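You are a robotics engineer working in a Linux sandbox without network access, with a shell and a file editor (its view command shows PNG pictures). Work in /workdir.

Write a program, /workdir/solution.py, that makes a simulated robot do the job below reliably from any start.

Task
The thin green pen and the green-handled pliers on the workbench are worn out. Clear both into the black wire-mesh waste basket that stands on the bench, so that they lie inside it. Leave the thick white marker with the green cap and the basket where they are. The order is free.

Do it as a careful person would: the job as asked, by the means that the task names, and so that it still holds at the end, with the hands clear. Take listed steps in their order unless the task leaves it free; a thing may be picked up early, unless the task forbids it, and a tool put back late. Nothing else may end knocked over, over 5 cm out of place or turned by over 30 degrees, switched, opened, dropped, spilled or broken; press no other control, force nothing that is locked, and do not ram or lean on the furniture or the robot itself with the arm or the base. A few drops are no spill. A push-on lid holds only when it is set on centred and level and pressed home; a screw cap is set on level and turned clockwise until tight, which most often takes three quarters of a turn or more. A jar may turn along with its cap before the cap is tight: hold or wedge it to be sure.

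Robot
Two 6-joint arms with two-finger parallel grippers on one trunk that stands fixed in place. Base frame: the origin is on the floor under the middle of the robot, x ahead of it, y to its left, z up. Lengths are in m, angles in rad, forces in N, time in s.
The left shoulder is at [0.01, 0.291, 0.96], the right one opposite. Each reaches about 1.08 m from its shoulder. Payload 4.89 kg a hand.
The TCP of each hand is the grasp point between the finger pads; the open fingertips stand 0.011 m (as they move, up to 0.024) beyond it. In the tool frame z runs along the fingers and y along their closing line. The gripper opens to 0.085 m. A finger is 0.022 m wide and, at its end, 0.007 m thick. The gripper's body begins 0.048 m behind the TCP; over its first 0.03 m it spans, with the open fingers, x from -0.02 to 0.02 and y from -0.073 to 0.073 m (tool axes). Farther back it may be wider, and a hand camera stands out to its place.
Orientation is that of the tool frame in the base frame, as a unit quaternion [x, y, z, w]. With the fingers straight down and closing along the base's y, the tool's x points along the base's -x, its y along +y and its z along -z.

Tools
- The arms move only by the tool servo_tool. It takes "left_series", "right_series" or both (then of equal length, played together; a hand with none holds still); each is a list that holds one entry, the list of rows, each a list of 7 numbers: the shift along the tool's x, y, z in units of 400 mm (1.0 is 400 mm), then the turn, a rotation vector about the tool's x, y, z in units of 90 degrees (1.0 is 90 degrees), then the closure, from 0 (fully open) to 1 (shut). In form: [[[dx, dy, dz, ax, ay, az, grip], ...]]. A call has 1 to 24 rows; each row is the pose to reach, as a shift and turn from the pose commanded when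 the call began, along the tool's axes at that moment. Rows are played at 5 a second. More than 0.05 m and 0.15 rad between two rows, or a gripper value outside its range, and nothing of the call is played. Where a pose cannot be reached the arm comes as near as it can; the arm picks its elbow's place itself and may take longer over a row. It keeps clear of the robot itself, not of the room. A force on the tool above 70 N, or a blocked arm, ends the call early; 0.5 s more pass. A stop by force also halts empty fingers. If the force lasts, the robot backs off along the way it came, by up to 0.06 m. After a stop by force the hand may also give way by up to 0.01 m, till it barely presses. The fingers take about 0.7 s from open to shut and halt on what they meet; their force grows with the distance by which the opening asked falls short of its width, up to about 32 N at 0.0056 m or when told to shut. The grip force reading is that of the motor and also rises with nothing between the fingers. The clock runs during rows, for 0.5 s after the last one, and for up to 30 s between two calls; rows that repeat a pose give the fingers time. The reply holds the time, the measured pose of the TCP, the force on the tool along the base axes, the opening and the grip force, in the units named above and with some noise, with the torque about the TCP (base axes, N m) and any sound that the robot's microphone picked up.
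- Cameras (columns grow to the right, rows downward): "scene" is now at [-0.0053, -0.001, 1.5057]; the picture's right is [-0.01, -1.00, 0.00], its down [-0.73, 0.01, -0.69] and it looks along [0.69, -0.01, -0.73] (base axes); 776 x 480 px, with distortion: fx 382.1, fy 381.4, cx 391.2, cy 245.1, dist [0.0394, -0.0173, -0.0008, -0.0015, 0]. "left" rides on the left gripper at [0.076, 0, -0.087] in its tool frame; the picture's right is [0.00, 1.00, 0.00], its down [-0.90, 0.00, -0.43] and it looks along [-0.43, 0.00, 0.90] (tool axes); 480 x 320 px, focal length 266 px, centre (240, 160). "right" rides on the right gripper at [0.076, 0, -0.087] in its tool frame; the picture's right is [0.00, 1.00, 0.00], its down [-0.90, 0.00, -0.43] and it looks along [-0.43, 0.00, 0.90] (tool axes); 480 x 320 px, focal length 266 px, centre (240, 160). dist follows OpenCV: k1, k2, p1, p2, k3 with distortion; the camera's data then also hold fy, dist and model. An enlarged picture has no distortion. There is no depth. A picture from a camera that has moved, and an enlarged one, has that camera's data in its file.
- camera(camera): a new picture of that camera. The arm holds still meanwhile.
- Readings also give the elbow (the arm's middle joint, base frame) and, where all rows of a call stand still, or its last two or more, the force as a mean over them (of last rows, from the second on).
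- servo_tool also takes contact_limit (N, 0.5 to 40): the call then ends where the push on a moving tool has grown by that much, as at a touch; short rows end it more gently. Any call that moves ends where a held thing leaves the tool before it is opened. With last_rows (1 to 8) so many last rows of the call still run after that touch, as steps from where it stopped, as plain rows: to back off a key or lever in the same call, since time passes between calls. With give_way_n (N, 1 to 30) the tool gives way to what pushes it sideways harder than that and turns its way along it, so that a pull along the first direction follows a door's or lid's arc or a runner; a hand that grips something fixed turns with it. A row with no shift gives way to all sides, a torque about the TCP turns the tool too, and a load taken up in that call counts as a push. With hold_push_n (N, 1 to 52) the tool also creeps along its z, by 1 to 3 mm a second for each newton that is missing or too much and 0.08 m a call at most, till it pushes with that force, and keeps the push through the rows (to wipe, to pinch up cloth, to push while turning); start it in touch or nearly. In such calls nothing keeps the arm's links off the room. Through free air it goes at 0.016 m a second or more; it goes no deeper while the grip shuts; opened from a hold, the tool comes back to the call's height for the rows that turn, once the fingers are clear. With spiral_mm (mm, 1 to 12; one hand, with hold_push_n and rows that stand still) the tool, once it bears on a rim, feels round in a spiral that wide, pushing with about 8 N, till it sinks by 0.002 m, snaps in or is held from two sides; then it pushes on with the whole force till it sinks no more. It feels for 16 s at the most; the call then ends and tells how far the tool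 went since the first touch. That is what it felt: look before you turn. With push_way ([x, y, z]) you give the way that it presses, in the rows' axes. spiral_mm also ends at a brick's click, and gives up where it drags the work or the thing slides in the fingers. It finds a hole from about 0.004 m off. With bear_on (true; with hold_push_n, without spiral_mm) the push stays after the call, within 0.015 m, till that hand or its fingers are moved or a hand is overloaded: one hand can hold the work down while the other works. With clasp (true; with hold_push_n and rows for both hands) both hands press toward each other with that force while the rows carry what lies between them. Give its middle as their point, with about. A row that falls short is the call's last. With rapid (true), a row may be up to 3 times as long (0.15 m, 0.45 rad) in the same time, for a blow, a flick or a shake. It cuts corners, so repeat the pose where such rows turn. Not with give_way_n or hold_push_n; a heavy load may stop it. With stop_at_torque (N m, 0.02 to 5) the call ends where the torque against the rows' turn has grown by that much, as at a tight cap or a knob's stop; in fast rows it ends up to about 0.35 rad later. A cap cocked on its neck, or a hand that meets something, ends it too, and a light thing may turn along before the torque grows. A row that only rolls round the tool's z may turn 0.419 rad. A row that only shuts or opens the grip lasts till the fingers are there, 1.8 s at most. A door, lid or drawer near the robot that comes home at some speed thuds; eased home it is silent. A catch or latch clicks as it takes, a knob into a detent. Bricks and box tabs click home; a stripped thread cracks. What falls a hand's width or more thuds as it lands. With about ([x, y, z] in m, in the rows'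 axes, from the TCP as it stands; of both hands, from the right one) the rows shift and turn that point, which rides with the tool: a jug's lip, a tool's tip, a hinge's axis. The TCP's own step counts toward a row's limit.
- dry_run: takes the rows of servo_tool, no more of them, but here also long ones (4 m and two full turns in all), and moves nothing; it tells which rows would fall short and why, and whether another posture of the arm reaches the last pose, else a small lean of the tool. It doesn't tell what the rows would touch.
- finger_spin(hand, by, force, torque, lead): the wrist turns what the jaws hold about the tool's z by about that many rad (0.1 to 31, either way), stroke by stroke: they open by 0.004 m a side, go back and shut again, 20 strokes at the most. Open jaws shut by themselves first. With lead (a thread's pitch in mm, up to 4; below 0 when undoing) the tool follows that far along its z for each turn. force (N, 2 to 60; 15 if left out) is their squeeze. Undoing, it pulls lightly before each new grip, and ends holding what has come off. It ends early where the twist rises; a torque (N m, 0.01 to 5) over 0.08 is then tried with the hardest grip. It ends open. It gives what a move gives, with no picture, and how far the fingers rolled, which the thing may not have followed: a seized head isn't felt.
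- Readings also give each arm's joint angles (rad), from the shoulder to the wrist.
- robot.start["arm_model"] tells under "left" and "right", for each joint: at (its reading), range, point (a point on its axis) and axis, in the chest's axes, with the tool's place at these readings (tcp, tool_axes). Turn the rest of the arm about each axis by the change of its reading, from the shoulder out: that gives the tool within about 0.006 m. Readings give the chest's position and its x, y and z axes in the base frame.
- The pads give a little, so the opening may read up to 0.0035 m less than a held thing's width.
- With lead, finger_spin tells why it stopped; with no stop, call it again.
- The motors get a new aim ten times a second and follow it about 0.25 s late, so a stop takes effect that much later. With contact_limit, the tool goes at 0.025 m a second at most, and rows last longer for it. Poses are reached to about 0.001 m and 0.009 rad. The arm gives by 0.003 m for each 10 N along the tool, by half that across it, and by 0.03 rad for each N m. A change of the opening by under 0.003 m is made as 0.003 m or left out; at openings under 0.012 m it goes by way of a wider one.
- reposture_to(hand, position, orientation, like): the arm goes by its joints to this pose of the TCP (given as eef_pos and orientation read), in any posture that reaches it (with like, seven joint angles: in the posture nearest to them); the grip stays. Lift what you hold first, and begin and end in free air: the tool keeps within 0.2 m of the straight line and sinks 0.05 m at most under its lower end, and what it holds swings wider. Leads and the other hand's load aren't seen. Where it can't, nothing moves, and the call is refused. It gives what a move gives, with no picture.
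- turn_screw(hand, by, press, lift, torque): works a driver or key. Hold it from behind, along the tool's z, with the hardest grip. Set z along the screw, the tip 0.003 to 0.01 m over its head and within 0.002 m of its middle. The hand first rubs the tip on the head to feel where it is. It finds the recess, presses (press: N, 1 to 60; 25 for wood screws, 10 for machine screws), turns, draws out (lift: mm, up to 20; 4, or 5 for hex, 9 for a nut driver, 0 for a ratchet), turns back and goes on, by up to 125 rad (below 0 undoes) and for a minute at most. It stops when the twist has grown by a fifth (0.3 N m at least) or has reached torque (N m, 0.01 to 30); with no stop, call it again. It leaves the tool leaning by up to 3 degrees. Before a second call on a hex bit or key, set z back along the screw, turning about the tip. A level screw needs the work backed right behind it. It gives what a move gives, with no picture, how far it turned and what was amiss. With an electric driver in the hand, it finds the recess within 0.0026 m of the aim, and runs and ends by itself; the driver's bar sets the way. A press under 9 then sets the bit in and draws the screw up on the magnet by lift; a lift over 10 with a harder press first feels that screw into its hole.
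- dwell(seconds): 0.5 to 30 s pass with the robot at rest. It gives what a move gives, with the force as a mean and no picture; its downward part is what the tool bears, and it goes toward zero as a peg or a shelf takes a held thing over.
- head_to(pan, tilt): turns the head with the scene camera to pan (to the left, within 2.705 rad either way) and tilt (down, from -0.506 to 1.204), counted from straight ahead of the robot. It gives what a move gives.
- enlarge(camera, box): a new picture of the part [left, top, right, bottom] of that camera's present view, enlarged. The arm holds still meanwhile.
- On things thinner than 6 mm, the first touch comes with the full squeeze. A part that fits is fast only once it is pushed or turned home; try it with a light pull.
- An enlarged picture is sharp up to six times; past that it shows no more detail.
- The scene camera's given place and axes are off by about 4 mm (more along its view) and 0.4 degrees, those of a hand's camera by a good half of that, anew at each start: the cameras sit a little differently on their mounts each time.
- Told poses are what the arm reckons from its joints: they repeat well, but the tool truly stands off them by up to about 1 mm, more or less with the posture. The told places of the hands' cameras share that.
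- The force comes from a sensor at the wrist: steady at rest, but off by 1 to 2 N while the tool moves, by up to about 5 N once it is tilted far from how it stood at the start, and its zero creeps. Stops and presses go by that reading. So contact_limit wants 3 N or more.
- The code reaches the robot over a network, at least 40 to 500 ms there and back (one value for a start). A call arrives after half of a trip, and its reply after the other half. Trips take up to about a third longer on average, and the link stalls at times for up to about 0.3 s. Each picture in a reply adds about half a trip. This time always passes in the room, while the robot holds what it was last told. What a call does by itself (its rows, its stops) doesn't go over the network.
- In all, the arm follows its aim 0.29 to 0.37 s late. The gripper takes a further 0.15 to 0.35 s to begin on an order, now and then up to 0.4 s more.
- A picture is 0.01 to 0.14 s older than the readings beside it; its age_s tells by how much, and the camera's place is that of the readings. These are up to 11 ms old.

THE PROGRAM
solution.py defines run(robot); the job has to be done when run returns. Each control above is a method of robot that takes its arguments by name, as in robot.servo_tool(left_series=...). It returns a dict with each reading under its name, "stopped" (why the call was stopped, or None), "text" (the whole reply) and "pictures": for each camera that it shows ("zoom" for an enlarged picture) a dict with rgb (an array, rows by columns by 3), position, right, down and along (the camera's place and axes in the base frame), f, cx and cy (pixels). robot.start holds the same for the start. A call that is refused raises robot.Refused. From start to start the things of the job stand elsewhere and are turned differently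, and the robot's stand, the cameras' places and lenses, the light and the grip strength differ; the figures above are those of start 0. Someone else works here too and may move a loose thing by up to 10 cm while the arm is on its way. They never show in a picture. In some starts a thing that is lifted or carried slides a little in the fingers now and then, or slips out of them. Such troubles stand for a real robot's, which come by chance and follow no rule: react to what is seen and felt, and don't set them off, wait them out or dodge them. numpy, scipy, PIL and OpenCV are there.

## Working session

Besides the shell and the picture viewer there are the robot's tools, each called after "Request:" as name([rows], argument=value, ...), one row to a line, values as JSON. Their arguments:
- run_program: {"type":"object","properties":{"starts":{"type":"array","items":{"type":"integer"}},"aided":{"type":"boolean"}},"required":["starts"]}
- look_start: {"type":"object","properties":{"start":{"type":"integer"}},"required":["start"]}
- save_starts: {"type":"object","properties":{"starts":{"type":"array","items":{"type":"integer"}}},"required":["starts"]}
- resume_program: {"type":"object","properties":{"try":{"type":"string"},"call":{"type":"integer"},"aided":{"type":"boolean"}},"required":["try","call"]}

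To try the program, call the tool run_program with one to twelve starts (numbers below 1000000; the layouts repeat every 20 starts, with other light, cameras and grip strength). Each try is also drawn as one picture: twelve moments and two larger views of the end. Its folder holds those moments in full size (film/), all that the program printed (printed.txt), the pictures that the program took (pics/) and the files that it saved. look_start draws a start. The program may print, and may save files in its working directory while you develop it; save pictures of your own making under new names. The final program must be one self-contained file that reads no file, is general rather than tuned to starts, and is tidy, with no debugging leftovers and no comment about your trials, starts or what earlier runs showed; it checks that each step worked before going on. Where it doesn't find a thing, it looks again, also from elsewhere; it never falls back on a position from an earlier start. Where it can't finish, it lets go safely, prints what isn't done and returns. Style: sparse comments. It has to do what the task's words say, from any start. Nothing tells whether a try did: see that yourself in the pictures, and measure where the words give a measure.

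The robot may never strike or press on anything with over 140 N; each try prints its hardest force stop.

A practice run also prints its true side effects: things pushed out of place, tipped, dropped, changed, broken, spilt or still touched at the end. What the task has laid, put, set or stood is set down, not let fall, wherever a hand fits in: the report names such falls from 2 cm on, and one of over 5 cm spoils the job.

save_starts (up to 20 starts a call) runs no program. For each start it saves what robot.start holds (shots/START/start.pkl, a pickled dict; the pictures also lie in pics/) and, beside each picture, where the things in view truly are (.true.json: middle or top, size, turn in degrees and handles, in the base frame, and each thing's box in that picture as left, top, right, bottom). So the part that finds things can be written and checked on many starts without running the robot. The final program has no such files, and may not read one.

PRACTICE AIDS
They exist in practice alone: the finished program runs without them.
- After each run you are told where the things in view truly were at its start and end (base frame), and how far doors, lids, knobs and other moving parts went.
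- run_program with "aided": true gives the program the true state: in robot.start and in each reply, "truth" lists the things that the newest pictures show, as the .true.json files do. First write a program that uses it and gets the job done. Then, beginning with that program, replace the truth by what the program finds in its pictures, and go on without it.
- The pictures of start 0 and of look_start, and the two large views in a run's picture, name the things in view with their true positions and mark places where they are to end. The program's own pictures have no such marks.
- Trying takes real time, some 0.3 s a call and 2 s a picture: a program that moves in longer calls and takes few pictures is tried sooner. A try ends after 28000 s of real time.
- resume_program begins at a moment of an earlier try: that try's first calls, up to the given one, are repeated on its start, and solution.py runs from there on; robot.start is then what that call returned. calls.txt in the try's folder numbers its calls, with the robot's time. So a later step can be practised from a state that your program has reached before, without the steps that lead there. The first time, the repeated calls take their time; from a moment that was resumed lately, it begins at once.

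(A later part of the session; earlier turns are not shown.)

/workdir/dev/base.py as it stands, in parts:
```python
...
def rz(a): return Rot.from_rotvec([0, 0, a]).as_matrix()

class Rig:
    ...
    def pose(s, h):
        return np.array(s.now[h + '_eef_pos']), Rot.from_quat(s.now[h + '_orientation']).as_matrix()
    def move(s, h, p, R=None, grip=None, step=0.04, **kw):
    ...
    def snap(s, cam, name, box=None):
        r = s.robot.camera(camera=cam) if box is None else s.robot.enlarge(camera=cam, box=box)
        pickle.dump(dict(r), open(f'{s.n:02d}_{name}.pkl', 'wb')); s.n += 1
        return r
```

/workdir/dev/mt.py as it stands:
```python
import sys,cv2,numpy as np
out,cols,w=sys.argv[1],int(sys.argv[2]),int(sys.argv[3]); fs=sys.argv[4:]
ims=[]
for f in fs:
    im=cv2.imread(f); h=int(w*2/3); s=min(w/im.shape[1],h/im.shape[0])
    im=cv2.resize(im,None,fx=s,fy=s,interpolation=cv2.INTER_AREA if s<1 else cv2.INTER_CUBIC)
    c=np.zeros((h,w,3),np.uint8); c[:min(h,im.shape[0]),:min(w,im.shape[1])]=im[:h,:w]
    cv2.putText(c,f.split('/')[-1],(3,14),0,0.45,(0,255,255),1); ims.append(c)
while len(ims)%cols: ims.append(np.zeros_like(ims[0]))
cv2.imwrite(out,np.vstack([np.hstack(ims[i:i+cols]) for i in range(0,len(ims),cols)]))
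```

View /workdir/dev/a.png

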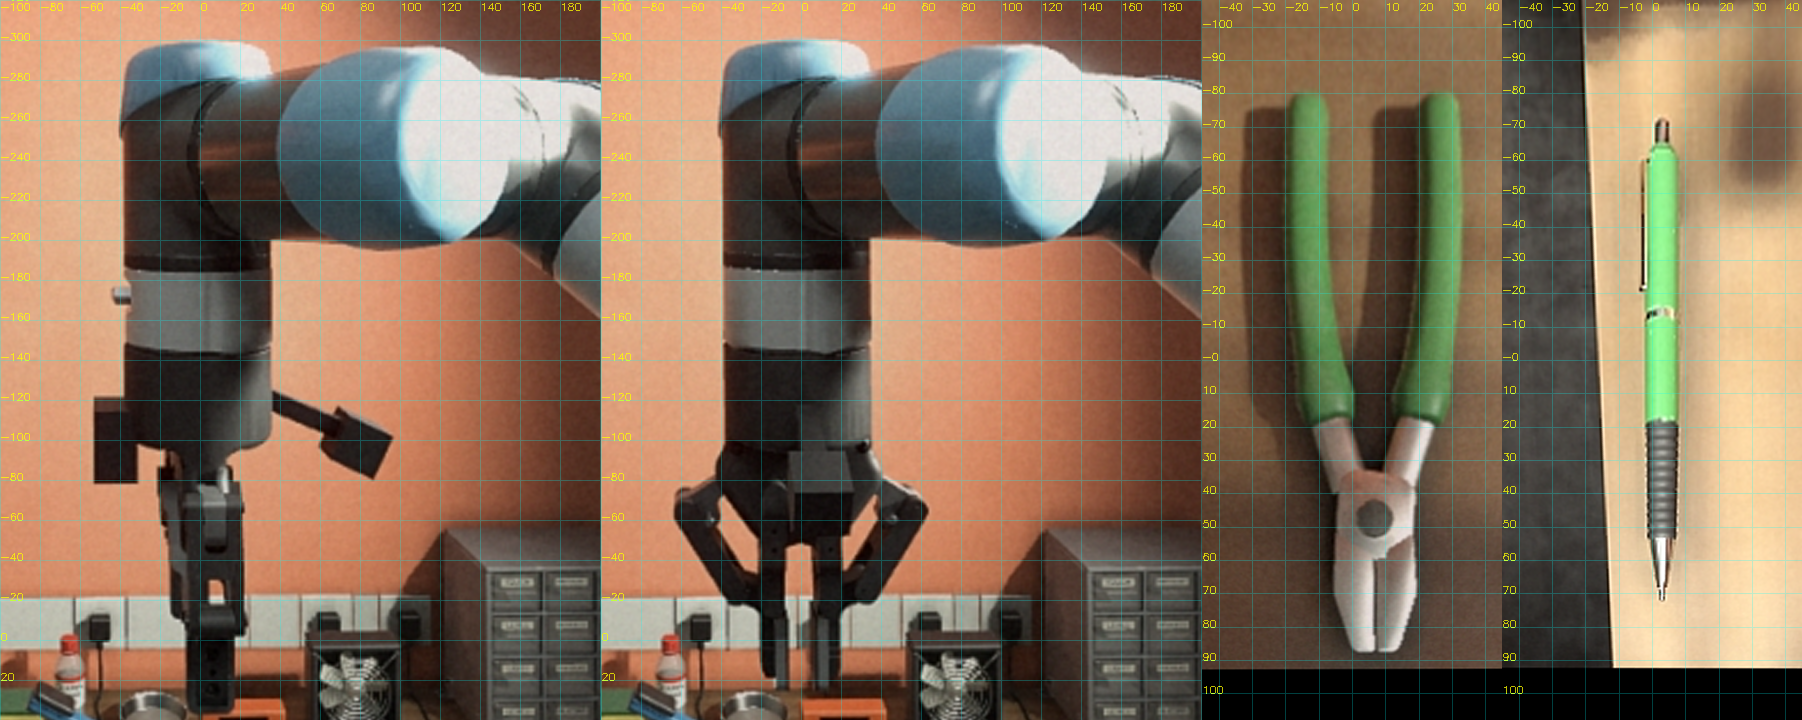

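View /workdir/dev/b.png

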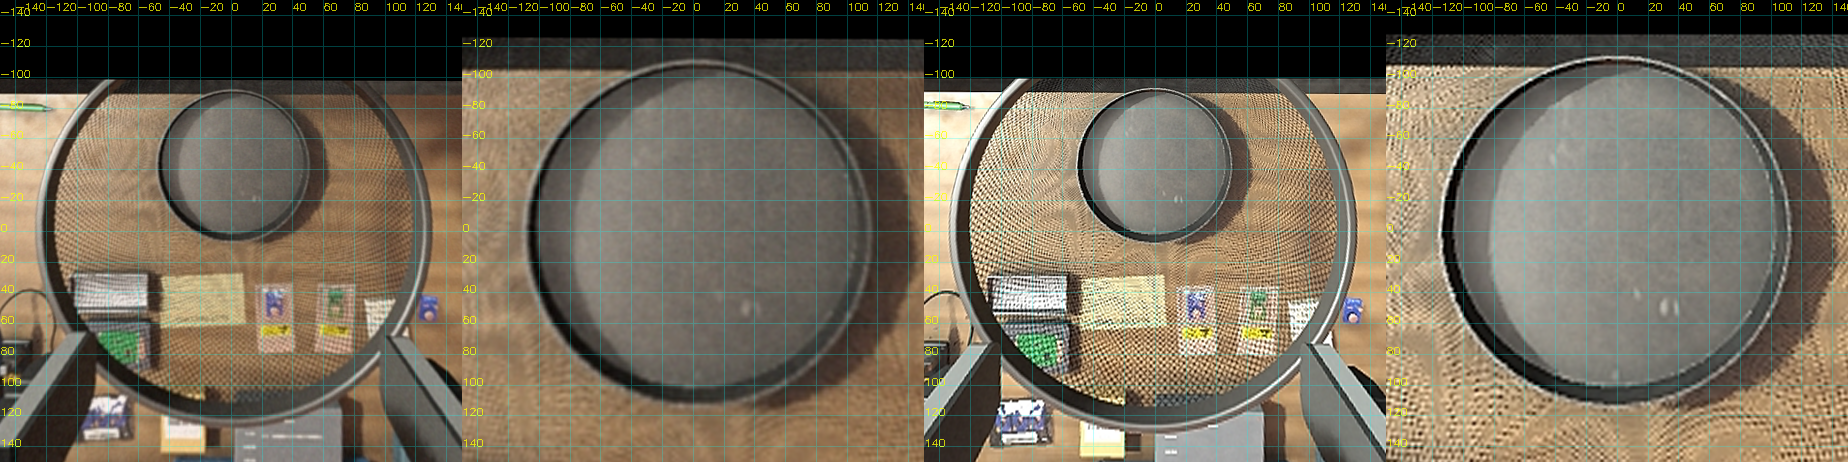

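```bash
cd /workdir; cat > dev/opt.py <<'E'
import pickle, numpy as np
from scipy.spatial.transform import Rotation as Rot
from scipy.optimize import minimize
s=pickle.load(open('shots/0/start.pkl','rb'))
DOWN=np.diag([-1.,1,-1])
def rot(v):
    a=np.linalg.norm(v)
    if a<1e-12: return np.eye(3)
    x,y,z=np.asarray(v)/a; K=np.array([[0,-z,y],[z,0,-x],[-y,x,0]]); return np.eye(3)+np.sin(a)*K+(1-np.cos(a))*K@K
J=[0,1,3,4,5,6]
class Arm:
    def __init__(a,h):
        m=s['arm_model'][h]; c=np.array(s['chest position'])
        a.q0=np.array(m['at'])[J]; a.P=np.array(m['point'])[J]+c; a.A=np.array(m['axis'])[J]; a.t=np.array(m['tcp'])+c; a.R=np.array(m['tool_axes']).T; a.lim=np.array(m['range'])[J]
    def fk(a,q):
        R=np.eye(3);t=np.zeros(3);P=[];A=[]
        for p,ax,d in zip(a.P,a.A,q-a.q0):
            p=R@p+t; ax=R@ax; P.append(p);A.append(ax); r=rot(ax*d); R=r@R; t=r@(t-p)+p
        return R@a.t+t,R@a.R,np.array(P),np.array(A)
    def ik(a,p,R,q):
        for i in range(40):
            t,M,P,A=a.fk(q); e=np.r_[p-t,Rot.from_matrix(R@M.T).as_rotvec()]
            if np.abs(e).max()<1e-7: break
            Jm=np.vstack([np.cross(A,t-P).T,A.T]); d=np.linalg.solve(Jm.T@Jm+1e-6*np.eye(6),Jm.T@e); q=q+d*min(1,.5/np.abs(d).max())
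        return q,P,A,np.abs(e).max()
def cap(a,b,r,n): return np.c_[np.linspace(a,b,n),np.full(n,r)]
TOOL=np.vstack([cap([0,0,-.11],[0,0,-.27],.04,9),[[.08,0,-.099,.024],[-.04,0,-.09,.02],[-.04,0,-.112,.02],[0,.052,-.062,.024],[0,-.052,-.062,.024],[0,.03,0,.016],[0,-.03,0,.016]]])
def un(v): return v/np.linalg.norm(v)
def body(p,R,P):
    w3=p-.242*R[:,2]; w2=P[4]; w1=P[3]
    return dict(tool=np.c_[TOOL[:,:3]@R.T+p,TOOL[:,3]],w2=cap(w3,w2+.025*un(w2-w3),.042,10),w1=cap(w2,w1+.025*un(w1-w2),.042,12),fore=cap(w1,P[2],.043,30))
def clr(S,b):
    r=np.hypot(*(S[:,:2]-b).T); z=S[:,2]; a=np.array([.104,.78]); d=np.array([.022,.286])
    t=np.clip(((r-a[0])*d[0]+(z-a[1])*d[1])/(d@d),0,1)
    return np.hypot(r-a[0]-t*d[0],z-a[1]-t*d[1])-S[:,3]-.002-.002*t
if __name__=='__main__':
  arm=Arm('left')
  for b in ([.67,-.05],[.77,.05],[.62,.1],[.85,-.1]):
    b=np.array(b)
    for h in (.025,.04,.055,.07):
      for L in (0.,.085):
        q=[arm.ik(np.r_[b,.8],DOWN,arm.q0)[0]]
        def cons(x,full=False):
            p=np.r_[b+x[:2],.78+h]; R=rot([x[2],x[3],0])@rot([0,0,x[4]])@DOWN
            q[0],P,A,e=arm.ik(p,R,q[0]); B=body(p,R,P)
            u=un(np.cross(R[:,1],[0,0,1])); B['thing']=np.array([[*(p+u*L*.9),.012],[*(p-u*L*.9),.012]])
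            if full: return {k:round(clr(v,b).min()*1000) for k,v in B.items()},q[0].round(2),np.degrees(np.arcsin(R[2,:2])).round(0)
            return np.concatenate([clr(v,b) for v in B.values()])-x[5]
        best=None
        for yaw in (-2.4,-.8,.8,2.4):
            r=minimize(lambda x:-x[5],[0,0,.2,.2,yaw,-.05],constraints={'type':'ineq','fun':cons},bounds=[(-.07,.07)]*2+[(-.7,.7)]*2+[(-4,4),(-1,1)],method='SLSQP',options=dict(eps=1e-4,maxiter=40))
            if best is None or r.fun<best.fun: best=r
        print(b,h,L,best.x.round(3),*cons(best.x,True),flush=True)
E
time python3 dev/opt.py
```

```text
[ 0.67 -0.05] 0.025 0.0 [ 0.026 -0.015  0.204  0.205 -0.8   -0.039] {'tool': -24, 'w2': -20, 'w1': -39, 'fore': -35, 'thing': 62} [0.51 1.1  0.69 1.52 1.65 6.  ] [17. -0.]
[ 0.67 -0.05] 0.025 0.085 [ 0.026 -0.015  0.204  0.205 -0.8   -0.039] {'tool': -24, 'w2': -20, 'w1': -39, 'fore': -35, 'thing': -14} [0.51 1.1  0.69 1.52 1.65 6.  ] [17. -0.]
[ 0.67 -0.05] 0.04 0.0 [-0.011 -0.016  0.192  0.342  2.401 -0.029] {'tool': -24, 'w2': -14, 'w1': -29, 'fore': -23, 'thing': 74} [0.51 1.08 0.69 1.38 1.57 2.91] [-22.   5.]
[ 0.67 -0.05] 0.04 0.085 [-0.011 -0.016  0.192  0.342  2.401 -0.029] {'tool': -24, 'w2': -14, 'w1': -29, 'fore': -23, 'thing': 12} [0.51 1.08 0.69 1.38 1.57 2.91] [-22.   5.]
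[ 0.67 -0.05] 0.055 0.0 [-0.012 -0.015  0.191  0.343 -2.4   -0.014] {'tool': -14, 'w2': -12, 'w1': -14, 'fore': -11, 'thing': 74} [0.51 1.07 0.68 1.35 1.57 4.39] [ -7. -21.]
[ 0.67 -0.05] 0.055 0.085 [-0.012 -0.015  0.191  0.343 -2.4   -0.014] {'tool': -14, 'w2': -12, 'w1': -14, 'fore': -11, 'thing': -2} [0.51 1.07 0.68 1.35 1.57 4.39] [ -7. -21.]
[ 0.67 -0.05] 0.07 0.0 [-0.023 -0.01   0.191  0.343 -2.4    0.   ] {'tool': 1, 'w2': 0, 'w1': 0, 'fore': 2, 'thing': 70} [0.51 1.02 0.74 1.36 1.57 4.39] [ -7. -21.]
[ 0.67 -0.05] 0.07 0.085 [-0.022 -0.01   0.191  0.342 -0.8    0.   ] {'tool': 1, 'w2': 0, 'w1': 0, 'fore': 2, 'thing': 6} [0.51 1.02 0.74 1.36 1.57 5.99] [21. -6.]
[0.77 0.05] 0.025 0.0 [-0.015 -0.012  0.142  0.371  2.4   -0.039] {'tool': -24, 'w2': -9, 'w1': -39, 'fore': -39, 'thing': 72} [0.34 1.19 0.51 1.3  1.58 2.74] [-21.   8.]
[0.77 0.05] 0.025 0.085 [-0.015 -0.012  0.142  0.371  2.4   -0.039] {'tool': -24, 'w2': -9, 'w1': -39, 'fore': -39, 'thing': 10} [0.34 1.19 0.51 1.3  1.58 2.74] [-21.   8.]
[0.77 0.05] 0.04 0.0 [-0.009 -0.017  0.131  0.37   2.401 -0.029] {'tool': -24, 'w2': -13, 'w1': -29, 'fore': -27, 'thing': 74} [0.34 1.21 0.42 1.25 1.57 2.74] [-21.   9.]
[0.77 0.05] 0.04 0.085 [-0.009 -0.017  0.131  0.37   2.401 -0.029] {'tool': -24, 'w2': -13, 'w1': -29, 'fore': -27, 'thing': 10} [0.34 1.21 0.42 1.25 1.57 2.74] [-21.   9.]
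[0.77 0.05] 0.055 0.0 [-0.015 -0.015  0.13   0.371 -2.4   -0.014] {'tool': -9, 'w2': -6, 'w1': -14, 'fore': -13, 'thing': 72} [0.34 1.18 0.46 1.25 1.57 4.22] [-10. -20.]
[0.77 0.05] 0.055 0.085 [-0.015 -0.015  0.13   0.371 -2.4   -0.014] {'tool': -9, 'w2': -6, 'w1': -14, 'fore': -13, 'thing': -4} [0.34 1.18 0.46 1.25 1.57 4.22] [-10. -20.]
[0.77 0.05] 0.07 0.0 [-0.021 -0.014  0.13   0.37  -2.4    0.   ] {'tool': 1, 'w2': 0, 'w1': 0, 'fore': 2, 'thing': 70} [0.34 1.14 0.49 1.24 1.57 4.22] [-10. -20.]
[0.77 0.05] 0.07 0.085 [-0.02  -0.014  0.13   0.37  -0.8    0.   ] {'tool': 1, 'w2': 0, 'w1': 0, 'fore': 2, 'thing': 10} [0.34 1.14 0.49 1.24 1.57 5.82] [ 20. -10.]
[0.62 0.1 ] 0.025 0.0 [ 0.035 -0.002  0.201  0.207 -0.8   -0.039] {'tool': -24, 'w2': -20, 'w1': -39, 'fore': -29, 'thing': 57} [0.34 0.78 1.33 1.84 1.69 5.84] [17. -0.]
[0.62 0.1 ] 0.025 0.085 [ 0.035 -0.002  0.201  0.207 -0.8   -0.039] {'tool': -24, 'w2': -20, 'w1': -39, 'fore': -29, 'thing': -13} [0.34 0.78 1.33 1.84 1.69 5.84] [17. -0.]
[0.62 0.1 ] 0.04 0.0 [-0.01  -0.017  0.132  0.369  2.402 -0.029] {'tool': -25, 'w2': -12, 'w1': -29, 'fore': -23, 'thing': 73} [0.34 0.74 1.33 1.69 1.57 2.74] [-21.   8.]
[0.62 0.1 ] 0.04 0.085 [-0.01  -0.017  0.132  0.369  2.402 -0.029] {'tool': -25, 'w2': -12, 'w1': -29, 'fore': -23, 'thing': 11} [0.34 0.74 1.33 1.69 1.57 2.74] [-21.   8.]
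[0.62 0.1 ] 0.055 0.0 [-0.014 -0.016  0.131  0.37  -2.399 -0.014] {'tool': -10, 'w2': -7, 'w1': -14, 'fore': -11, 'thing': 73} [0.34 0.72 1.34 1.66 1.57 4.22] [-10. -20.]
[0.62 0.1 ] 0.055 0.085 [-0.014 -0.016  0.131  0.37  -2.399 -0.014] {'tool': -10, 'w2': -7, 'w1': -14, 'fore': -11, 'thing': -4} [0.34 0.72 1.34 1.66 1.57 4.22] [-10. -20.]
[0.62 0.1 ] 0.07 0.0 [-0.021 -0.014  0.132  0.37  -2.4    0.   ] {'tool': 1, 'w2': 0, 'w1': 0, 'fore': 2, 'thing': 70} [0.34 0.69 1.35 1.64 1.57 4.22] [-10. -20.]
[0.62 0.1 ] 0.07 0.085 [-0.021 -0.014  0.132  0.37  -0.799  0.   ] {'tool': 1, 'w2': 0, 'w1': 0, 'fore': 2, 'thing': 10} [ 0.34  0.69  1.35  1.64  1.57 -0.46] [ 20. -10.]
[ 0.85 -0.1 ] 0.025 0.0 [ 0.029 -0.07   0.066  0.175 -2.4   -0.033] {'tool': -33, 'w2': -33, 'w1': -33, 'fore': -11, 'thing': 16} [ 0.49  1.57 -0.22  1.17  1.55  4.37] [ -5. -10.]
[ 0.85 -0.1 ] 0.025 0.085 [ 0.029 -0.07   0.066  0.175 -2.4   -0.033] {'tool': -33, 'w2': -33, 'w1': -33, 'fore': -11, 'thing': 4} [ 0.49  1.57 -0.22  1.17  1.55  4.37] [ -5. -10.]
[ 0.85 -0.1 ] 0.04 0.0 [ 0.005 -0.044  0.173  0.28   2.4   -0.033] {'tool': -33, 'w2': -33, 'w1': -33, 'fore': -10, 'thing': 48} [ 0.48  1.55 -0.22  1.    1.59  2.89] [-19.   3.]
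[ 0.85 -0.1 ] 0.04 0.085 [ 0.005 -0.044  0.173  0.28   2.4   -0.033] {'tool': -33, 'w2': -33, 'w1': -33, 'fore': -10, 'thing': -7} [ 0.48  1.55 -0.22  1.    1.59  2.89] [-19.   3.]
[ 0.85 -0.1 ] 0.055 0.0 [-0.07   0.07   0.143  0.23  -2.418 -0.022] {'tool': -22, 'w2': -20, 'w1': -18, 'fore': 32, 'thing': -5} [0.41 1.4  0.01 1.14 1.61 4.28] [ -4. -15.]
[ 0.85 -0.1 ] 0.055 0.085 [ 6.700e-02  2.500e-02 -6.950e-01  6.250e-01 -3.942e+00 -1.000e-03] {'tool': -1, 'w2': 41, 'w1': 56, 'fore': 176, 'thing': -1} [ 0.21  1.46  0.07  0.94  0.8  -3.98] [ 3. 53.]
[ 0.85 -0.1 ] 0.07 0.0 [-0.07   0.049  0.108  0.26  -3.826 -0.006] {'tool': -6, 'w2': -13, 'w1': -1, 'fore': 44, 'thing': 10} [ 0.42  1.41 -0.04  1.09  1.56  2.88] [-15.   5.]
[ 0.85 -0.1 ] 0.07 0.085 [-0.07   0.049  0.108  0.26   2.421 -0.006] {'tool': -6, 'w2': -6, 'w1': -4, 'fore': 33, 'thing': 38} [ 0.42  1.61 -0.46  0.87  1.56  2.84] [-15.   5.]
real	0m57.888s
user	0m57.855s
sys	0m0.098s
```

```bash
cd /workdir; cp dev/base.py solution.py; cat >> solution.py <<'E'
def run(robot):
    g = Rig(robot)
    T = {t['name']: t for t in robot.start['truth']}
    b = np.array(T['waste paper basket']['centre'])
    g.move('left', [0.5, 0.45, 1.2], DOWN)
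    g.move('right', [0.5, -0.45, 1.2], DOWN)
    robot.head_to(pan=0.0, tilt=0.75)
    for h, n in (('left', 'pliers'), ('right', 'pen')):
        c = np.array(T[n]['centre']); yaw = np.radians((T[n]['yaw'] + 90) % 180 - 90)
        g.move(h, [c[0], c[1], 1.15], rz(yaw) @ DOWN)
        g.move(h, [c[0], c[1], 0.87], rz(yaw) @ DOWN, grip=0.5 if n == 'pen' else 0.1); r = g.snap(h, n + '_lo')
        T.update({t['name']: t for t in r['truth']}); print(r['truth'])
        c = np.array(T[n]['centre']); yaw = np.radians((T[n]['yaw'] + 90) % 180 - 90)
        if n == 'pliers': c = c + rz(np.radians(T[n]['yaw'])) @ [0.008, 0.007, 0]
        R = rz(yaw) @ DOWN
        g.move(h, [c[0], c[1], 0.815], R)
        r = g.move(h, [c[0], c[1], 0.785], R, step=0.003, contact_limit=4); print(r['text'])
        g.move(h, [c[0], c[1], 0.805], R)
        r = g.move(h, [c[0], c[1], 0.805], R, grip=1); print(r['text'])
        r = g.move(h, [c[0], c[1], 0.83], R); print(g.snap(h, n + '_held')['truth'])
        g.move(h, [c[0], c[1], 1.15], R)
        g.move(h, [b[0], b[1], 1.15], DOWN); r = g.snap(h, 'basket'); print(r['truth'])
        T.update({t['name']: t for t in r['truth']}); b = np.array(T['waste paper basket']['centre'])
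        g.move(h, [b[0], b[1], 1.15], DOWN)
        g.move(h, [b[0], b[1], 0.92], DOWN, step=0.02)
        r = g.move(h, [b[0], b[1], 0.885], DOWN, step=0.004, contact_limit=3); print(r['text'])
        print(g.snap(h, 'in')['truth']); g.snap('scene', 'in', [280, 120, 520, 320])
        r = g.move(h, g.pose(h)[0], DOWN, grip=0.6 if n == 'pen' else 0.1); print(r['text'])
        print(g.snap(h, 'rel')['truth'])
        g.move(h, [b[0], b[1], 1.2], DOWN, step=0.025); g.snap(h, 'basket')
        g.move(h, [0.5, 0.45 if h == 'left' else -0.45, 1.2], DOWN)
E
```

```text
(no output)
```

Request:
run_program(starts=[0], aided=true)

```text
start 0: the program ran to its end; ended at 77 s after 47 calls; force stops 0; side effects: none; picture: runs/003_start0/film.png
truly, at the start (base frame, m): pen middle [0.598, -0.374, 0.785], turned -93.0 degrees; waste paper basket middle [0.683, -0.034, 0.925], turned -172.0 degrees; pliers middle [0.714, 0.348, 0.788], turned -177.0 degrees
truly, at the end (base frame, m): pen middle [0.683, -0.03, 0.796], turned 180.0 degrees; waste paper basket middle [0.683, -0.033, 0.925], turned -172.0 degrees; pliers middle [0.69, -0.024, 0.792], turned 180.0 degrees
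truly, parts that move: tester lid turns from 0 (shut) to 95 (open) degrees: -0 at the start, -0 to -0 on the way, -0 at the end; tester pressure plate slides from 0 (shut) to 12 (open) mm: -0 at the start, -0 to -0 on the way, -0 at the end; sprung holder jaw slides from 0 (shut) to 10 (open) mm: -0.2 at the start, -0.2 to -0.2 on the way, -0.2 at the end; small carton flap turns from 0 (shut) to 88 (open) degrees: 0 at the start, 0 to 0 on the way, 0 at the end; kitchen scale tare button slides from 0 (shut) to 2 (open) mm: -0 at the start, -0 to -0 on the way, -0 at the end; top drawer unit drawer slides from 0 (shut) to 328 (open) mm: 0 at the start, 0 to 0 on the way, 0 at the end
11]}, {'name': 'waste paper basket', 'centre': [0.683, -0.034, 0.925], 'size': [0.26, 0.26, 0.29], 'yaw': -172.0, 'tilt': 0, 'foot_top_z': [0.78, 1.07]}, {'name': 'pliers', 'centre': [0.69, -0.024, 0.792], 'size': [0.173, 0.04, 0.016], 'yaw': 180.0, 'tilt': 1, 'foot_top_z': [0.782, 0.801], 'handles': [[0.731, -0.032, 0.791]]}, {'name': 'index card', 'centre': [0.89, -0.08, 0.78], 'size': [0.127, 0.076, 0.0], 'yaw': -87.0, 'tilt': 0, 'foot_top_z': [0.78, 0.78]}, {'name': 'unsealed pouch', 'centre': [0.915, 0.03, 0.786], 'size': [0.056, 0.104, 0.012], 'yaw': -87.0, 'tilt': 0, 'foot_top_z': [0.78, 0.792]}, {'name': 'solvent tray', 'centre': [0.87, -0.214, 0.79], 'size': [0.114, 0.054, 0.02], 'yaw': -90.0, 'tilt': 0, 'foot_top_z': [0.78, 0.8]}, {'name': 'unsealed pouch', 'centre': [0.915, 0.12, 0.786], 'size': [0.056, 0.104, 0.012], 'yaw': -92.0, 'tilt': 0, 'foot_top_z': [0.78, 0.792]}, {'name': 'clamped circuit board', 'centre': [0.95, -0.2, 0.796], 'size': [0.06, 0.044, 0.003], 'yaw': -90.0, 'tilt': 0, 'foot_top_z': [0.794, 0.797]}, {'name': 'board holder', 'centre': [0.95, -0.203, 0.789], 'size':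 [0.096, 0.07, 0.018], 'yaw': -90.0, 'tilt': 0, 'foot_top_z': [0.78, 0.798]}, {'name': 'sprung holder jaw', 'centre': [0.95, -0.235, 0.8], 'handles': [[0.95, -0.236, 0.805]], 'moves': 'slides', 'axis': [0.0, -1.0, 0.0], 'now': -0.0002, 'shut_open': [0.0, 0.01]}, {'name': 'small carton flap', 'centre': [1.012, -0.105, 0.791], 'handles': [[1.012, -0.105, 0.8]], 'moves': 'turns', 'axis': [0.0, -1.0, 0.0], 'pivot': [1.013, -0.105, 0.781], 'now': 0.0, 'shut_open': [0.0, 88.0]}, {'name': 'breadboard', 'centre': [0.925, 0.197, 0.784], 'size': [0.054, 0.083, 0.008], 'yaw': -83.0, 'tilt': 0, 'foot_top_z': [0.78, 0.788]}, {'name': 'clock module', 'centre': [0.9, 0.26, 0.785], 'size': [0.024, 0.036, 0.01], 'yaw': -96.0, 'tilt': 0, 'foot_top_z': [0.78, 0.79]}, {'name': 'small carton', 'centre': [1.055, -0.105, 0.791], 'size': [0.062, 0.084, 0.022], 'yaw': 90.0, 'tilt': 0, 'foot_top_z': [0.78, 0.802]}, {'name': 'radio module', 'centre': [0.905, 0.33, 0.785], 'size': [0.022, 0.042, 0.01], 'yaw': -82.0, 'tilt': 0, 'foot_top_z': [0.78, 0.79]}, {'name': 'timer multipack', 'centre': [1.065, -0.23, 0.786], 'size': [0.092, 0.07, 0.012], 'yaw': -86.0, 'tilt': 0, 'foot_top_z': [0.78, 0.792]}]
move right [ 0.683 -0.034  1.2  ] -> [0.684, -0.0332, 1.2002] [-0.2, -0.1, -0.3] 0.0336 None 73.1 []
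move right [ 0.5  -0.45  1.2 ] -> [0.4984, -0.4492, 1.2027] [0.0, 0.3, -0.4] 0.0336 None 76.5 []
```

```bash
cd /workdir; grep -v "^\[{" runs/003_start0/printed.txt | grep -v -E "^(chest|head|.*elbow|.*orientation|.*eef_pos|.*joint angles|time_s|.*torque)" | cut -c1-260; python3 - <<'E'
for l in open('runs/003_start0/printed.txt'):
    if l.startswith('[{'):
        print([(t['name'],t['centre'],t.get('tilt'),t.get('size') if 'marker' in t['name'] else '') for t in eval(l) if t['name'] in('pen','pliers') or 'marker' in t['name']])
E
python3 dev/mt.py dev/b.png 4 480 $(ls runs/003_start0/pics/*.png | grep -v 000_)
```

```text
move left [0.5  0.45 1.2 ] -> [0.4995, 0.4508, 1.1991] [-0.1, -0.6, 0.6] 0.0853 None 2.7 []
move right [ 0.5  -0.45  1.2 ] -> [0.4997, -0.45, 1.2] [-0.3, 0.2, 0.2] 0.0853 None 5.4 []
move left [0.714 0.348 1.15 ] -> [0.7143, 0.3476, 1.1505] [0.2, -0.3, 0.4] 0.0853 None 8.9 []
move left [0.714 0.348 0.87 ] -> [0.7137, 0.3486, 0.8698] [0.3, -0.8, 0.9] 0.0764 None 11.4 []
move left [0.7064 0.3406 0.815 ] -> [0.7066, 0.3403, 0.8147] [0.2, -0.5, 0.8] 0.0764 None 12.8 []
move left [0.7064 0.3406 0.785 ] -> [0.7065, 0.3402, 0.7943] [0.3, -0.5, 1.5] 0.0764 stopped in row 9 (left hand): the force on the tool changed by as much as was asked; the commanded pose now lies on the row's line, as far along as the tool got 15.2 []
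left_contact_force: [0.3, -0.5, 1.5]
left_gripper_width: 0.0764
left_gripper_force: 0.2
right_contact_force: [0.0, 0.2, 0.3]
right_gripper_width: 0.0853
right_gripper_force: 0.0
left joints allow a turn about the tool's z of: [2.967, -2.967]
stopped in row 9 (left hand): the force on the tool changed by as much as was asked; the commanded pose now lies on the row's line, as far along as the tool got
move left [0.7064 0.3406 0.805 ] -> [0.7062, 0.3404, 0.8045] [0.1, -0.5, 0.3] 0.0764 None 16.3 []
move left [0.7064 0.3406 0.805 ] -> [0.7064, 0.3411, 0.8057] [0.2, 0.0, 0.7] 0.0489 None 18.1 []
left_contact_force: [0.2, 0.0, 0.7]
left_gripper_width: 0.0489
left_gripper_force: 31.1
right_contact_force: [0.1, 0.2, 0.1]
right_gripper_width: 0.0853
right_gripper_force: 0.0
left joints allow a turn about the tool's z of: [2.967, -2.967]
move left [0.7064 0.3406 0.83  ] -> [0.7064, 0.3404, 0.8298] [0.5, 0.0, -1.8] 0.0489 None 19.2 []
move left [0.7064 0.3406 1.15  ] -> [0.7068, 0.3406, 1.1502] [0.3, -0.6, -1.8] 0.0489 None 22.1 []
move left [ 0.683 -0.034  1.15 ] -> [0.6837, -0.0343, 1.1478] [0.4, 0.0, -2.1] 0.0489 None 25.0 []
move left [ 0.683 -0.034  1.15 ] -> [0.6828, -0.0338, 1.1501] [-0.4, -0.2, -1.3] 0.0489 None 26.2 []
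move left [ 0.683 -0.034  0.92 ] -> [0.6831, -0.0343, 0.9195] [0.0, 0.1, -1.4] 0.0489 None 29.5 []
move left [ 0.683 -0.034  0.885] -> [0.6829, -0.033, 0.8853] [-0.1, -1.0, -2.3] 0.0489 None 32.2 []
left_contact_force: [-0.1, -1.0, -2.3]
left_gripper_width: 0.0489
left_gripper_force: 31.2
right_contact_force: [0.0, 0.2, 0.4]
right_gripper_width: 0.0853
right_gripper_force: 0.0
left joints allow a turn about the tool's z of: [3.491, -2.443]
move left [ 0.6829 -0.033   0.8853] -> [0.6829, -0.033, 0.8854] [0.0, 0.0, 0.9] 0.0769 None 34.2 []
left_contact_force: [0.0, 0.0, 0.9]
left_gripper_width: 0.0769
left_gripper_force: 0.0
right_contact_force: [0.0, 0.1, 0.5]
right_gripper_width: 0.0853
right_gripper_force: 0.0
left joints allow a turn about the tool's z of: [3.491, -2.443]
move left [ 0.683 -0.034  1.2  ] -> [0.6822, -0.0359, 1.1997] [0.2, 0.3, 0.4] 0.0769 None 37.8 []
move left [0.5  0.45 1.2 ] -> [0.4992, 0.4489, 1.2002] [0.1, -1.1, 0.7] 0.0769 None 41.6 []
move right [ 0.598 -0.374  1.15 ] -> [0.598, -0.3736, 1.1502] [-0.1, -0.2, 0.0] 0.0853 None 44.9 []
move right [ 0.598 -0.374  0.87 ] -> [0.599, -0.3731, 0.8699] [0.3, 0.0, 0.2] 0.0424 None 47.4 []
move right [ 0.598 -0.374  0.815] -> [0.5981, -0.374, 0.8149] [0.4, 0.2, 0.2] 0.0424 None 48.9 []
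move right [ 0.598 -0.374  0.785] -> [0.5984, -0.3742, 0.8026] [0.1, 0.5, 0.2] 0.0424 stopped in row 7 (right hand): the force on the tool changed by as much as was asked; the commanded pose now lies on the row's line, as far along as the tool got 50.8 []
left_contact_force: [0.4, -0.5, -0.4]
left_gripper_width: 0.0769
left_gripper_force: 0.1
right_contact_force: [0.1, 0.5, 0.2]
right_gripper_width: 0.0424
right_gripper_force: 0.0
right joints allow a turn about the tool's z of: [4.712, -1.222]
stopped in row 7 (right hand): the force on the tool changed by as much as was asked; the commanded pose now lies on the row's line, as far along as the tool got
move right [ 0.598 -0.374  0.805] -> [0.5975, -0.3738, 0.8044] [-0.2, -0.1, 0.0] 0.0424 None 51.9 []
move right [ 0.598 -0.374  0.805] -> [0.5986, -0.3742, 0.8056] [0.1, 0.1, 0.9] 0.0099 None 53.6 []
left_contact_force: [0.3, -0.7, -0.5]
left_gripper_width: 0.0769
left_gripper_force: 0.1
right_contact_force: [0.1, 0.1, 0.9]
right_gripper_width: 0.0099
right_gripper_force: 31.8
right joints allow a turn about the tool's z of: [4.712, -1.222]
move right [ 0.598 -0.374  0.83 ] -> [0.5974, -0.374, 0.8296] [0.2, 0.0, -0.4] 0.0099 None 54.7 []
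move right [ 0.598 -0.374  1.15 ] -> [0.5967, -0.3738, 1.1504] [-0.2, -0.1, -0.7] 0.0099 None 57.5 []
move right [ 0.683 -0.034  1.15 ] -> [0.682, -0.0338, 1.1496] [-0.5, -0.5, 0.1] 0.0099 None 60.9 []
move right [ 0.683 -0.034  1.15 ] -> [0.6831, -0.0338, 1.1506] [-0.6, 0.0, -0.1] 0.0099 None 62.1 []
move right [ 0.683 -0.034  0.92 ] -> [0.6834, -0.0358, 0.9197] [-0.3, 0.0, 0.2] 0.0099 None 65.4 []
move right [ 0.683 -0.034  0.885] -> [0.6825, -0.0339, 0.8855] [-0.2, -0.2, -0.1] 0.0099 None 68.1 []
left_contact_force: [0.3, -0.2, 0.6]
left_gripper_width: 0.0769
left_gripper_force: 0.1
right_contact_force: [-0.2, -0.2, -0.1]
right_gripper_width: 0.0099
right_gripper_force: 32.2
right joints allow a turn about the tool's z of: [2.618, -3.316]
the right forearm leant on something, up to 5 N
move right [ 0.6825 -0.0339  0.8855] -> [0.6827, -0.0343, 0.8848] [-0.1, 0.0, 0.3] 0.0336 None 69.4 []
left_contact_force: [0.6, -0.5, 0.4]
left_gripper_width: 0.0769
left_gripper_force: 0.1
right_contact_force: [-0.1, 0.0, 0.3]
right_gripper_width: 0.0336
right_gripper_force: 0.0
right joints allow a turn about the tool's z of: [2.618, -3.316]
the right forearm leant on something, up to 7 N
move right [ 0.683 -0.034  1.2  ] -> [0.684, -0.0332, 1.2002] [-0.2, -0.1, -0.3] 0.0336 None 73.1 []
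move right [ 0.5  -0.45  1.2 ] -> [0.4984, -0.4492, 1.2027] [0.0, 0.3, -0.4] 0.0336 None 76.5 []
[('pen', [0.598, -0.374, 0.785], 0, ''), ('pliers', [0.714, 0.348, 0.788], 1, '')]
[('pen', [0.598, -0.374, 0.785], 0, ''), ('pliers', [0.714, 0.349, 0.812], 1, '')]
[('pen', [0.598, -0.374, 0.785], 0, ''), ('pliers', [0.692, -0.026, 1.13], 1, '')]
[('pen', [0.598, -0.374, 0.785], 0, ''), ('pliers', [0.692, -0.025, 0.867], 1, '')]
[('pen', [0.598, -0.374, 0.785], 0, ''), ('pliers', [0.69, -0.025, 0.792], 1, '')]
[('pen', [0.598, -0.374, 0.785], 0, ''), ('pliers', [0.69, -0.025, 0.792], 1, ''), ('marker pen', [0.71, -0.48, 0.789], 0, [0.135, 0.02, 0.018])]
[('pen', [0.596, -0.374, 0.809], 2, ''), ('pliers', [0.69, -0.025, 0.792], 1, ''), ('marker pen', [0.71, -0.48, 0.789], 0, [0.135, 0.02, 0.018])]
[('pen', [0.682, -0.033, 1.129], 2, ''), ('pliers', [0.69, -0.025, 0.792], 1, '')]
[('pen', [0.682, -0.033, 0.865], 2, ''), ('pliers', [0.69, -0.025, 0.792], 1, '')]
[('pen', [0.683, -0.03, 0.796], 17, ''), ('pliers', [0.69, -0.024, 0.792], 1, '')]
```

View /workdir/dev/b.png

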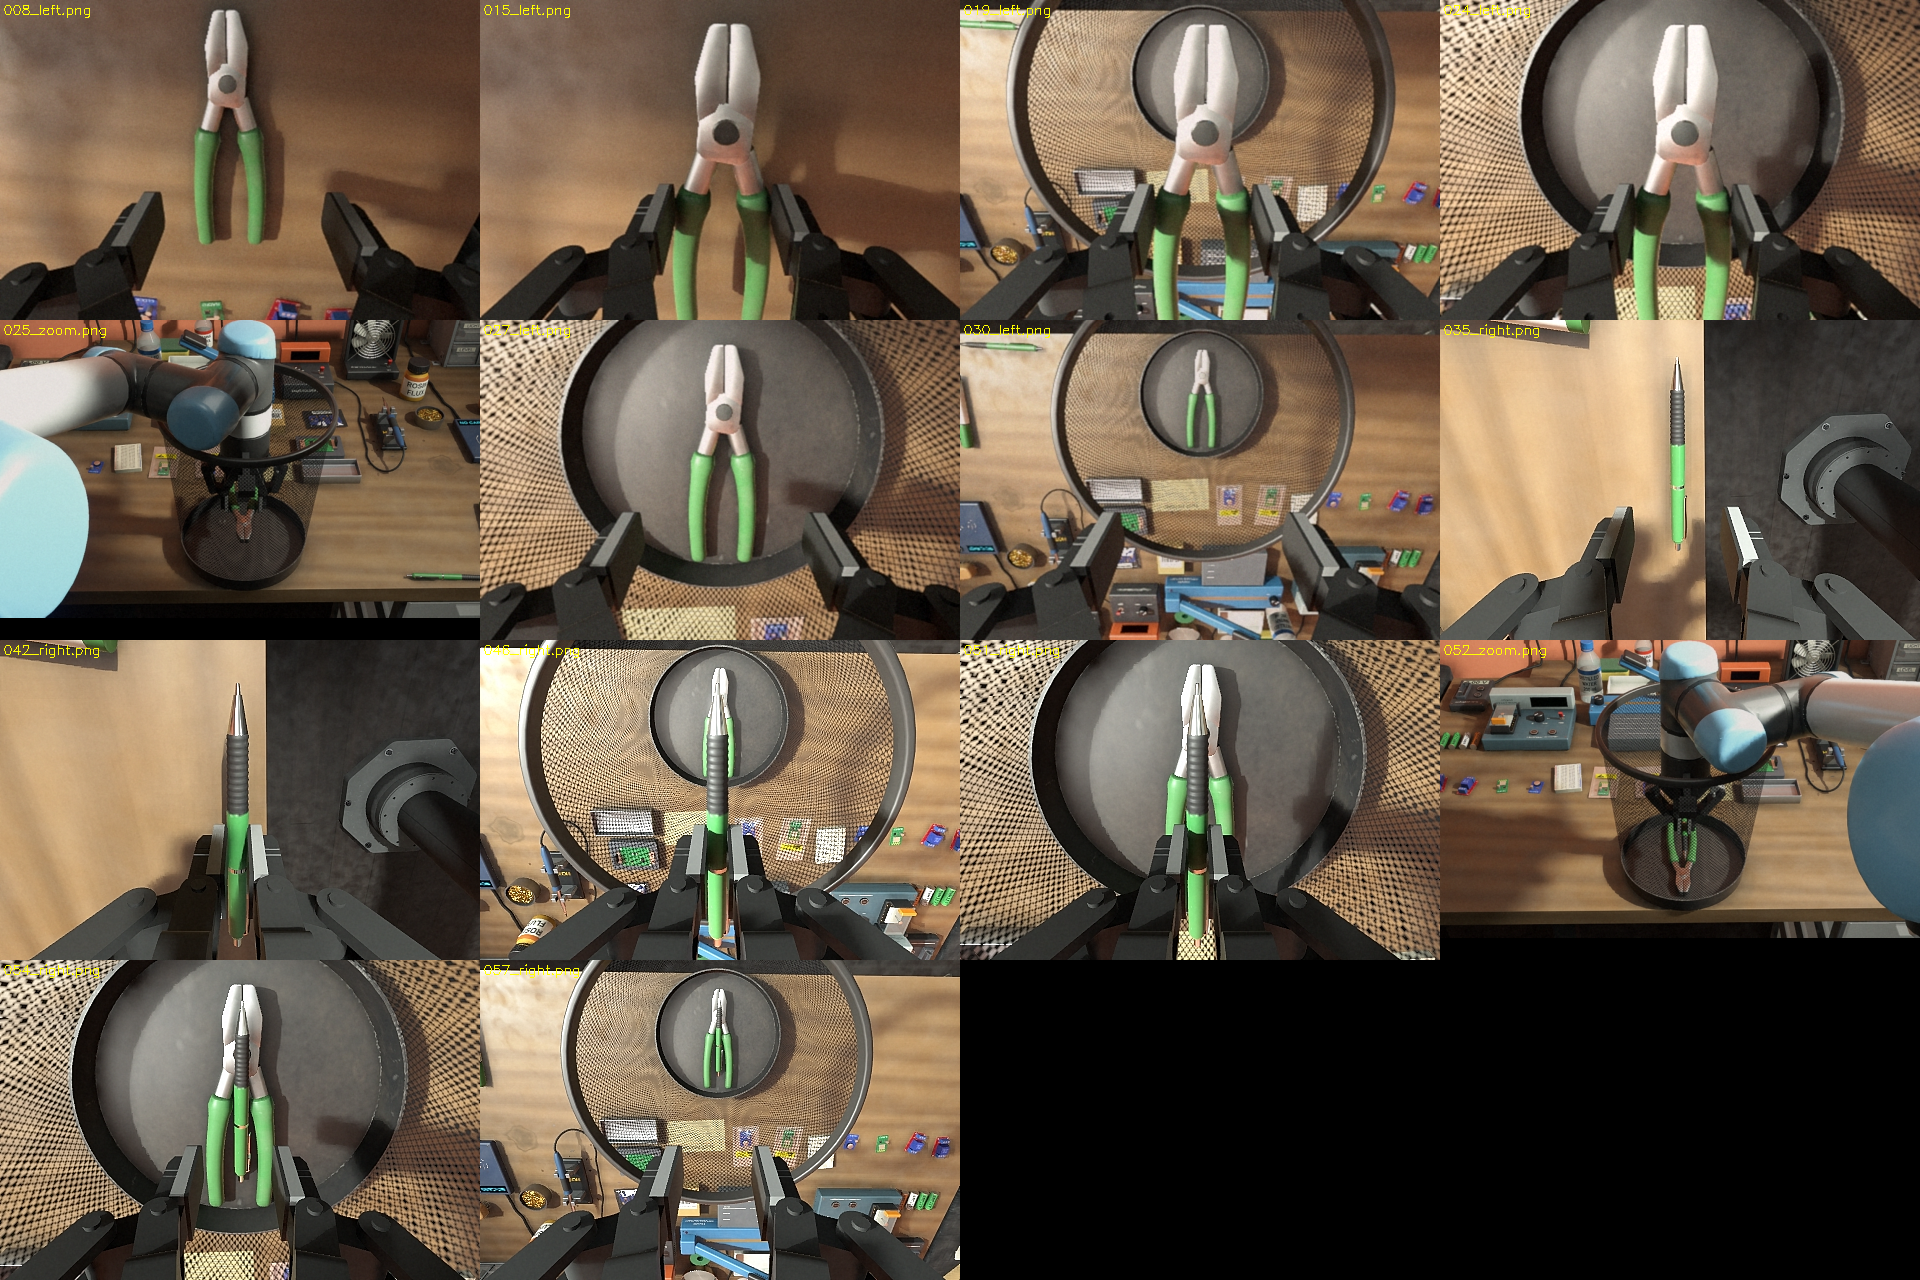

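```bash
cd /workdir; cat > dev/armm.py <<'E'
UP = np.array([0.0, 0.0, 1.0])
def unit(v): return v / np.linalg.norm(v, axis=-1, keepdims=True)
def rot(v): return Rot.from_rotvec(v).as_matrix()
def joints(h, p, R):
    s = 1 if h == 'left' else -1
    base = np.array([0.06, 0.42 * s, 0.96])
    w3 = p - 0.242 * R[:, 2]; d = w3 - base
    az = np.arctan2(d[1], d[0]) + s * np.arcsin(0.134 / np.hypot(d[0], d[1]))
    f = np.array([np.cos(az), np.sin(az), 0]); l = np.cross(UP, f)
    a5 = unit(np.cross(R[:, 2], l)); w2 = w3 - 0.1 * a5; w1 = w2 + 0.127 * s * l
    u, v = (w1 - base) @ f, (w1 - base)[2]; D = np.hypot(u, v)
    e = np.arctan2(v, u) + np.arccos(np.clip((D * D + .425 ** 2 - .392 ** 2) / (2 * D * .425), -1, 1))
    return w3, w2, w1, base + .425 * (np.cos(e) * f + np.sin(e) * UP) - 0.007 * s * l, D, f, l * s
def rimd(P, b):
    return np.hypot(np.hypot(*(P[:, :2] - b[:2]).T) - 0.126, P[:, 2] - 1.066) - 0.004
def dists(h, p, R, b):
    w3, w2, w1, el, D, f, l = joints(h, p, R)
    out = []
    for a, c in ((p - .1 * R[:, 2], w3), (w3, w2), (w2, w1), (w1, el)):
        d = rimd(np.linspace(a, c, 101), b); out.append((round(d.min() * 1000, 1), int(d.argmin())))
    return out
E
cat dev/base.py dev/armm.py > solution.py; cat >> solution.py <<'E'
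def run(robot):
    g = Rig(robot)
    T = {t['name']: t for t in robot.start['truth']}
    b = np.array(T['waste paper basket']['centre'])
    g.move('left', [0.5, 0.45, 1.2], DOWN, grip=0.8)
    g.move('right', [0.5, -0.45, 1.2], DOWN, grip=0.8)
    log = []
    for h in ('left', 'right'):
        top = np.array([b[0], b[1], 1.15])
        g.move(h, top, DOWN)
        _, _, _, _, _, f, l = joints(h, top, DOWN)
        for lean, side, df, dl in ((0, 0, 0, 0), (0, 0, 0.03, 0), (0, 0, 0.02, 0.03), (0, 0, 0.02, -0.03), (10, 0, 0.0, 0), (20, 0, -0.03, 0), (20, 0, -0.05, 0), (25, 0, -0.055, 0), (15, 8, -0.03, 0), (15, -8, -0.03, 0)):
            r = robot.camera(camera=h)
            T.update({t['name']: t for t in r['truth']}); b = np.array(T['waste paper basket']['centre'])
            R = rot(np.radians(lean) * np.cross(UP, f) + np.radians(side) * np.cross(UP, l)) @ rz(np.arctan2(f[1], f[0])) @ DOWN
            p = np.array([b[0], b[1], 1.0]) + df * f + dl * l
            g.move(h, p - [0, 0, .03], R, step=0.02)
            while min(d for d, _ in dists(h, p, R, b)[1:]) > 68: p[2] -= 0.001
            g.move(h, p, R, step=0.015)
            for i in range(16):
                p[2] -= 0.002
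                r = g.move(h, p, R)
                if 'leant' in r['text'] or np.linalg.norm(r[h + '_contact_force']) > 3: break
            pp, RR = g.pose(h)
            print('PROBE', h, (lean, side, df, dl), i, pp, b, [(float(a), c) for a, c in dists(h, pp, RR, b)], r[h + '_contact_force'], [x for x in r['text'].split('\n') if 'leant' in x])
            log.append((h, pp, RR, b, dict(r)))
            g.move(h, p + [0, 0, 0.09], R, step=0.02)
        g.move(h, [b[0], b[1], 1.0], DOWN)
        g.move(h, [b[0], b[1], 1.17], DOWN)
        g.move(h, [0.5, 0.45 if h == 'left' else -0.45, 1.2], DOWN)
    pickle.dump(log, open('log.pkl', 'wb')); print(list(r))
E
```

```text
(no output)
```

Request:
run_program(starts=[8], aided=true)

```text
start 8: the program ran to its end; ended at 270 s after 205 calls; force stops 0; side effects: none; picture: runs/004_start8/film.png
truly, at the start (base frame, m): pen middle [0.633, -0.218, 0.785], turned -95.0 degrees; waste paper basket middle [0.67, 0.0, 0.925], turned -90.0 degrees; pliers middle [0.685, 0.268, 0.788], turned -168.0 degrees
truly, at the end (base frame, m): pen middle [0.633, -0.218, 0.785], turned -95.0 degrees; waste paper basket middle [0.677, -0.003, 0.925], turned -95.0 degrees; pliers middle [0.685, 0.268, 0.788], turned -168.0 degrees; marker pen middle [0.66, -0.43, 0.789], turned -10.0 degrees
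truly, parts that move: sprung holder jaw slides from 0 (shut) to 10 (open) mm: -0.2 at the start, -0.2 to -0.2 on the way, -0.2 at the end; small carton flap turns from 0 (shut) to 88 (open) degrees: 0 at the start, 0 to 0 on the way, 0 at the end
-0.2, 0.2, 0.2] 0.0172 None 246.3 []
move right [ 0.6466 -0.0132  0.862 ] -> [0.6465, -0.0128, 0.8613] [0.7, -0.2, 0.2] 0.0172 None 247.5 []
move right [ 0.6466 -0.0132  0.86  ] -> [0.6468, -0.0138, 0.86] [0.8, 1.1, -0.3] 0.0172 None 248.6 []
move right [ 0.6466 -0.0132  0.858 ] -> [0.6465, -0.0129, 0.8593] [0.5, 0.4, -0.5] 0.0172 None 249.7 []
PROBE right (15, 8, -0.03, 0) 10 [ 0.6465 -0.0129  0.8593] [ 0.674 -0.001  0.925] [(80.7, 99), (71.0, 100), (47.2, 61), (63.9, 0)] [0.5, 0.4, -0.5] ['the right forearm leant on something, up to 7 N']
move right [ 0.6466 -0.0132  0.948 ] -> [0.647, -0.0137, 0.9471] [0.2, 0.4, -0.4] 0.0172 None 251.6 []
move right [ 0.6456 -0.0122  0.97  ] -> [0.6457, -0.0117, 0.97] [0.4, -0.8, -1.3] 0.0172 None 253.3 []
move right [ 0.6456 -0.0122  0.879 ] -> [0.6453, -0.0129, 0.8783] [0.0, -0.6, -0.5] 0.0172 None 255.6 []
move right [ 0.6456 -0.0122  0.877 ] -> [0.6461, -0.0117, 0.878] [-0.3, -0.7, -0.5] 0.0172 None 256.9 []
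move right [ 0.6456 -0.0122  0.875 ] -> [0.645, -0.012, 0.8745] [-0.1, 0.0, -0.7] 0.0172 None 258.0 []
move right [ 0.6456 -0.0122  0.873 ] -> [0.6457, -0.0131, 0.8728] [-0.1, 0.0, -0.2] 0.0172 None 259.1 []
move right [ 0.6456 -0.0122  0.871 ] -> [0.6456, -0.0118, 0.8712] [-0.2, -0.4, -0.4] 0.0172 None 260.2 []
move right [ 0.6456 -0.0122  0.869 ] -> [0.646, -0.0117, 0.8703] [0.5, 0.0, -0.2] 0.0172 None 261.4 []
PROBE right (15, -8, -0.03, 0) 4 [ 0.646  -0.0117  0.8703] [0.673 0.    0.925] [(83.3, 91), (78.9, 100), (59.1, 100), (59.1, 0)] [0.5, 0.0, -0.2] ['the right forearm leant on something, up to 10 N']
move right [ 0.6456 -0.0122  0.959 ] -> [0.6455, -0.0119, 0.9579] [0.4, 0.3, -1.1] 0.0172 None 263.3 []
move right [0.673 0.    1.   ] -> [0.673, -0.0001, 1.0001] [0.1, -1.1, -1.1] 0.0172 None 265.0 []
move right [0.673 0.    1.17 ] -> [0.6721, -0.0009, 1.1694] [1.3, -0.6, -0.8] 0.0172 None 266.9 []
move right [ 0.5  -0.45  1.2 ] -> [0.5016, -0.4503, 1.1983] [0.4, 0.3, -1.0] 0.0172 None 270.4 []
['stopped', 'text', 'time_s', 'left_eef_pos', 'left_orientation', 'left_contact_force', 'left_ft_torque', 'left_gripper_width', 'left_gripper_force', 'left_joint angles', 'left_elbow', 'right_eef_pos', 'right_orientation', 'right_contact_force', 'right_ft_torque', 'right_gripper_width', 'right_gripper_force', 'right_joint angles', 'right_elbow', "right joints allow a turn about the tool's z of", 'the right forearm leant on something, up to 10 N', 'chest position', 'chest axes', 'head pan, tilt', 'truth', 'pictures']
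```

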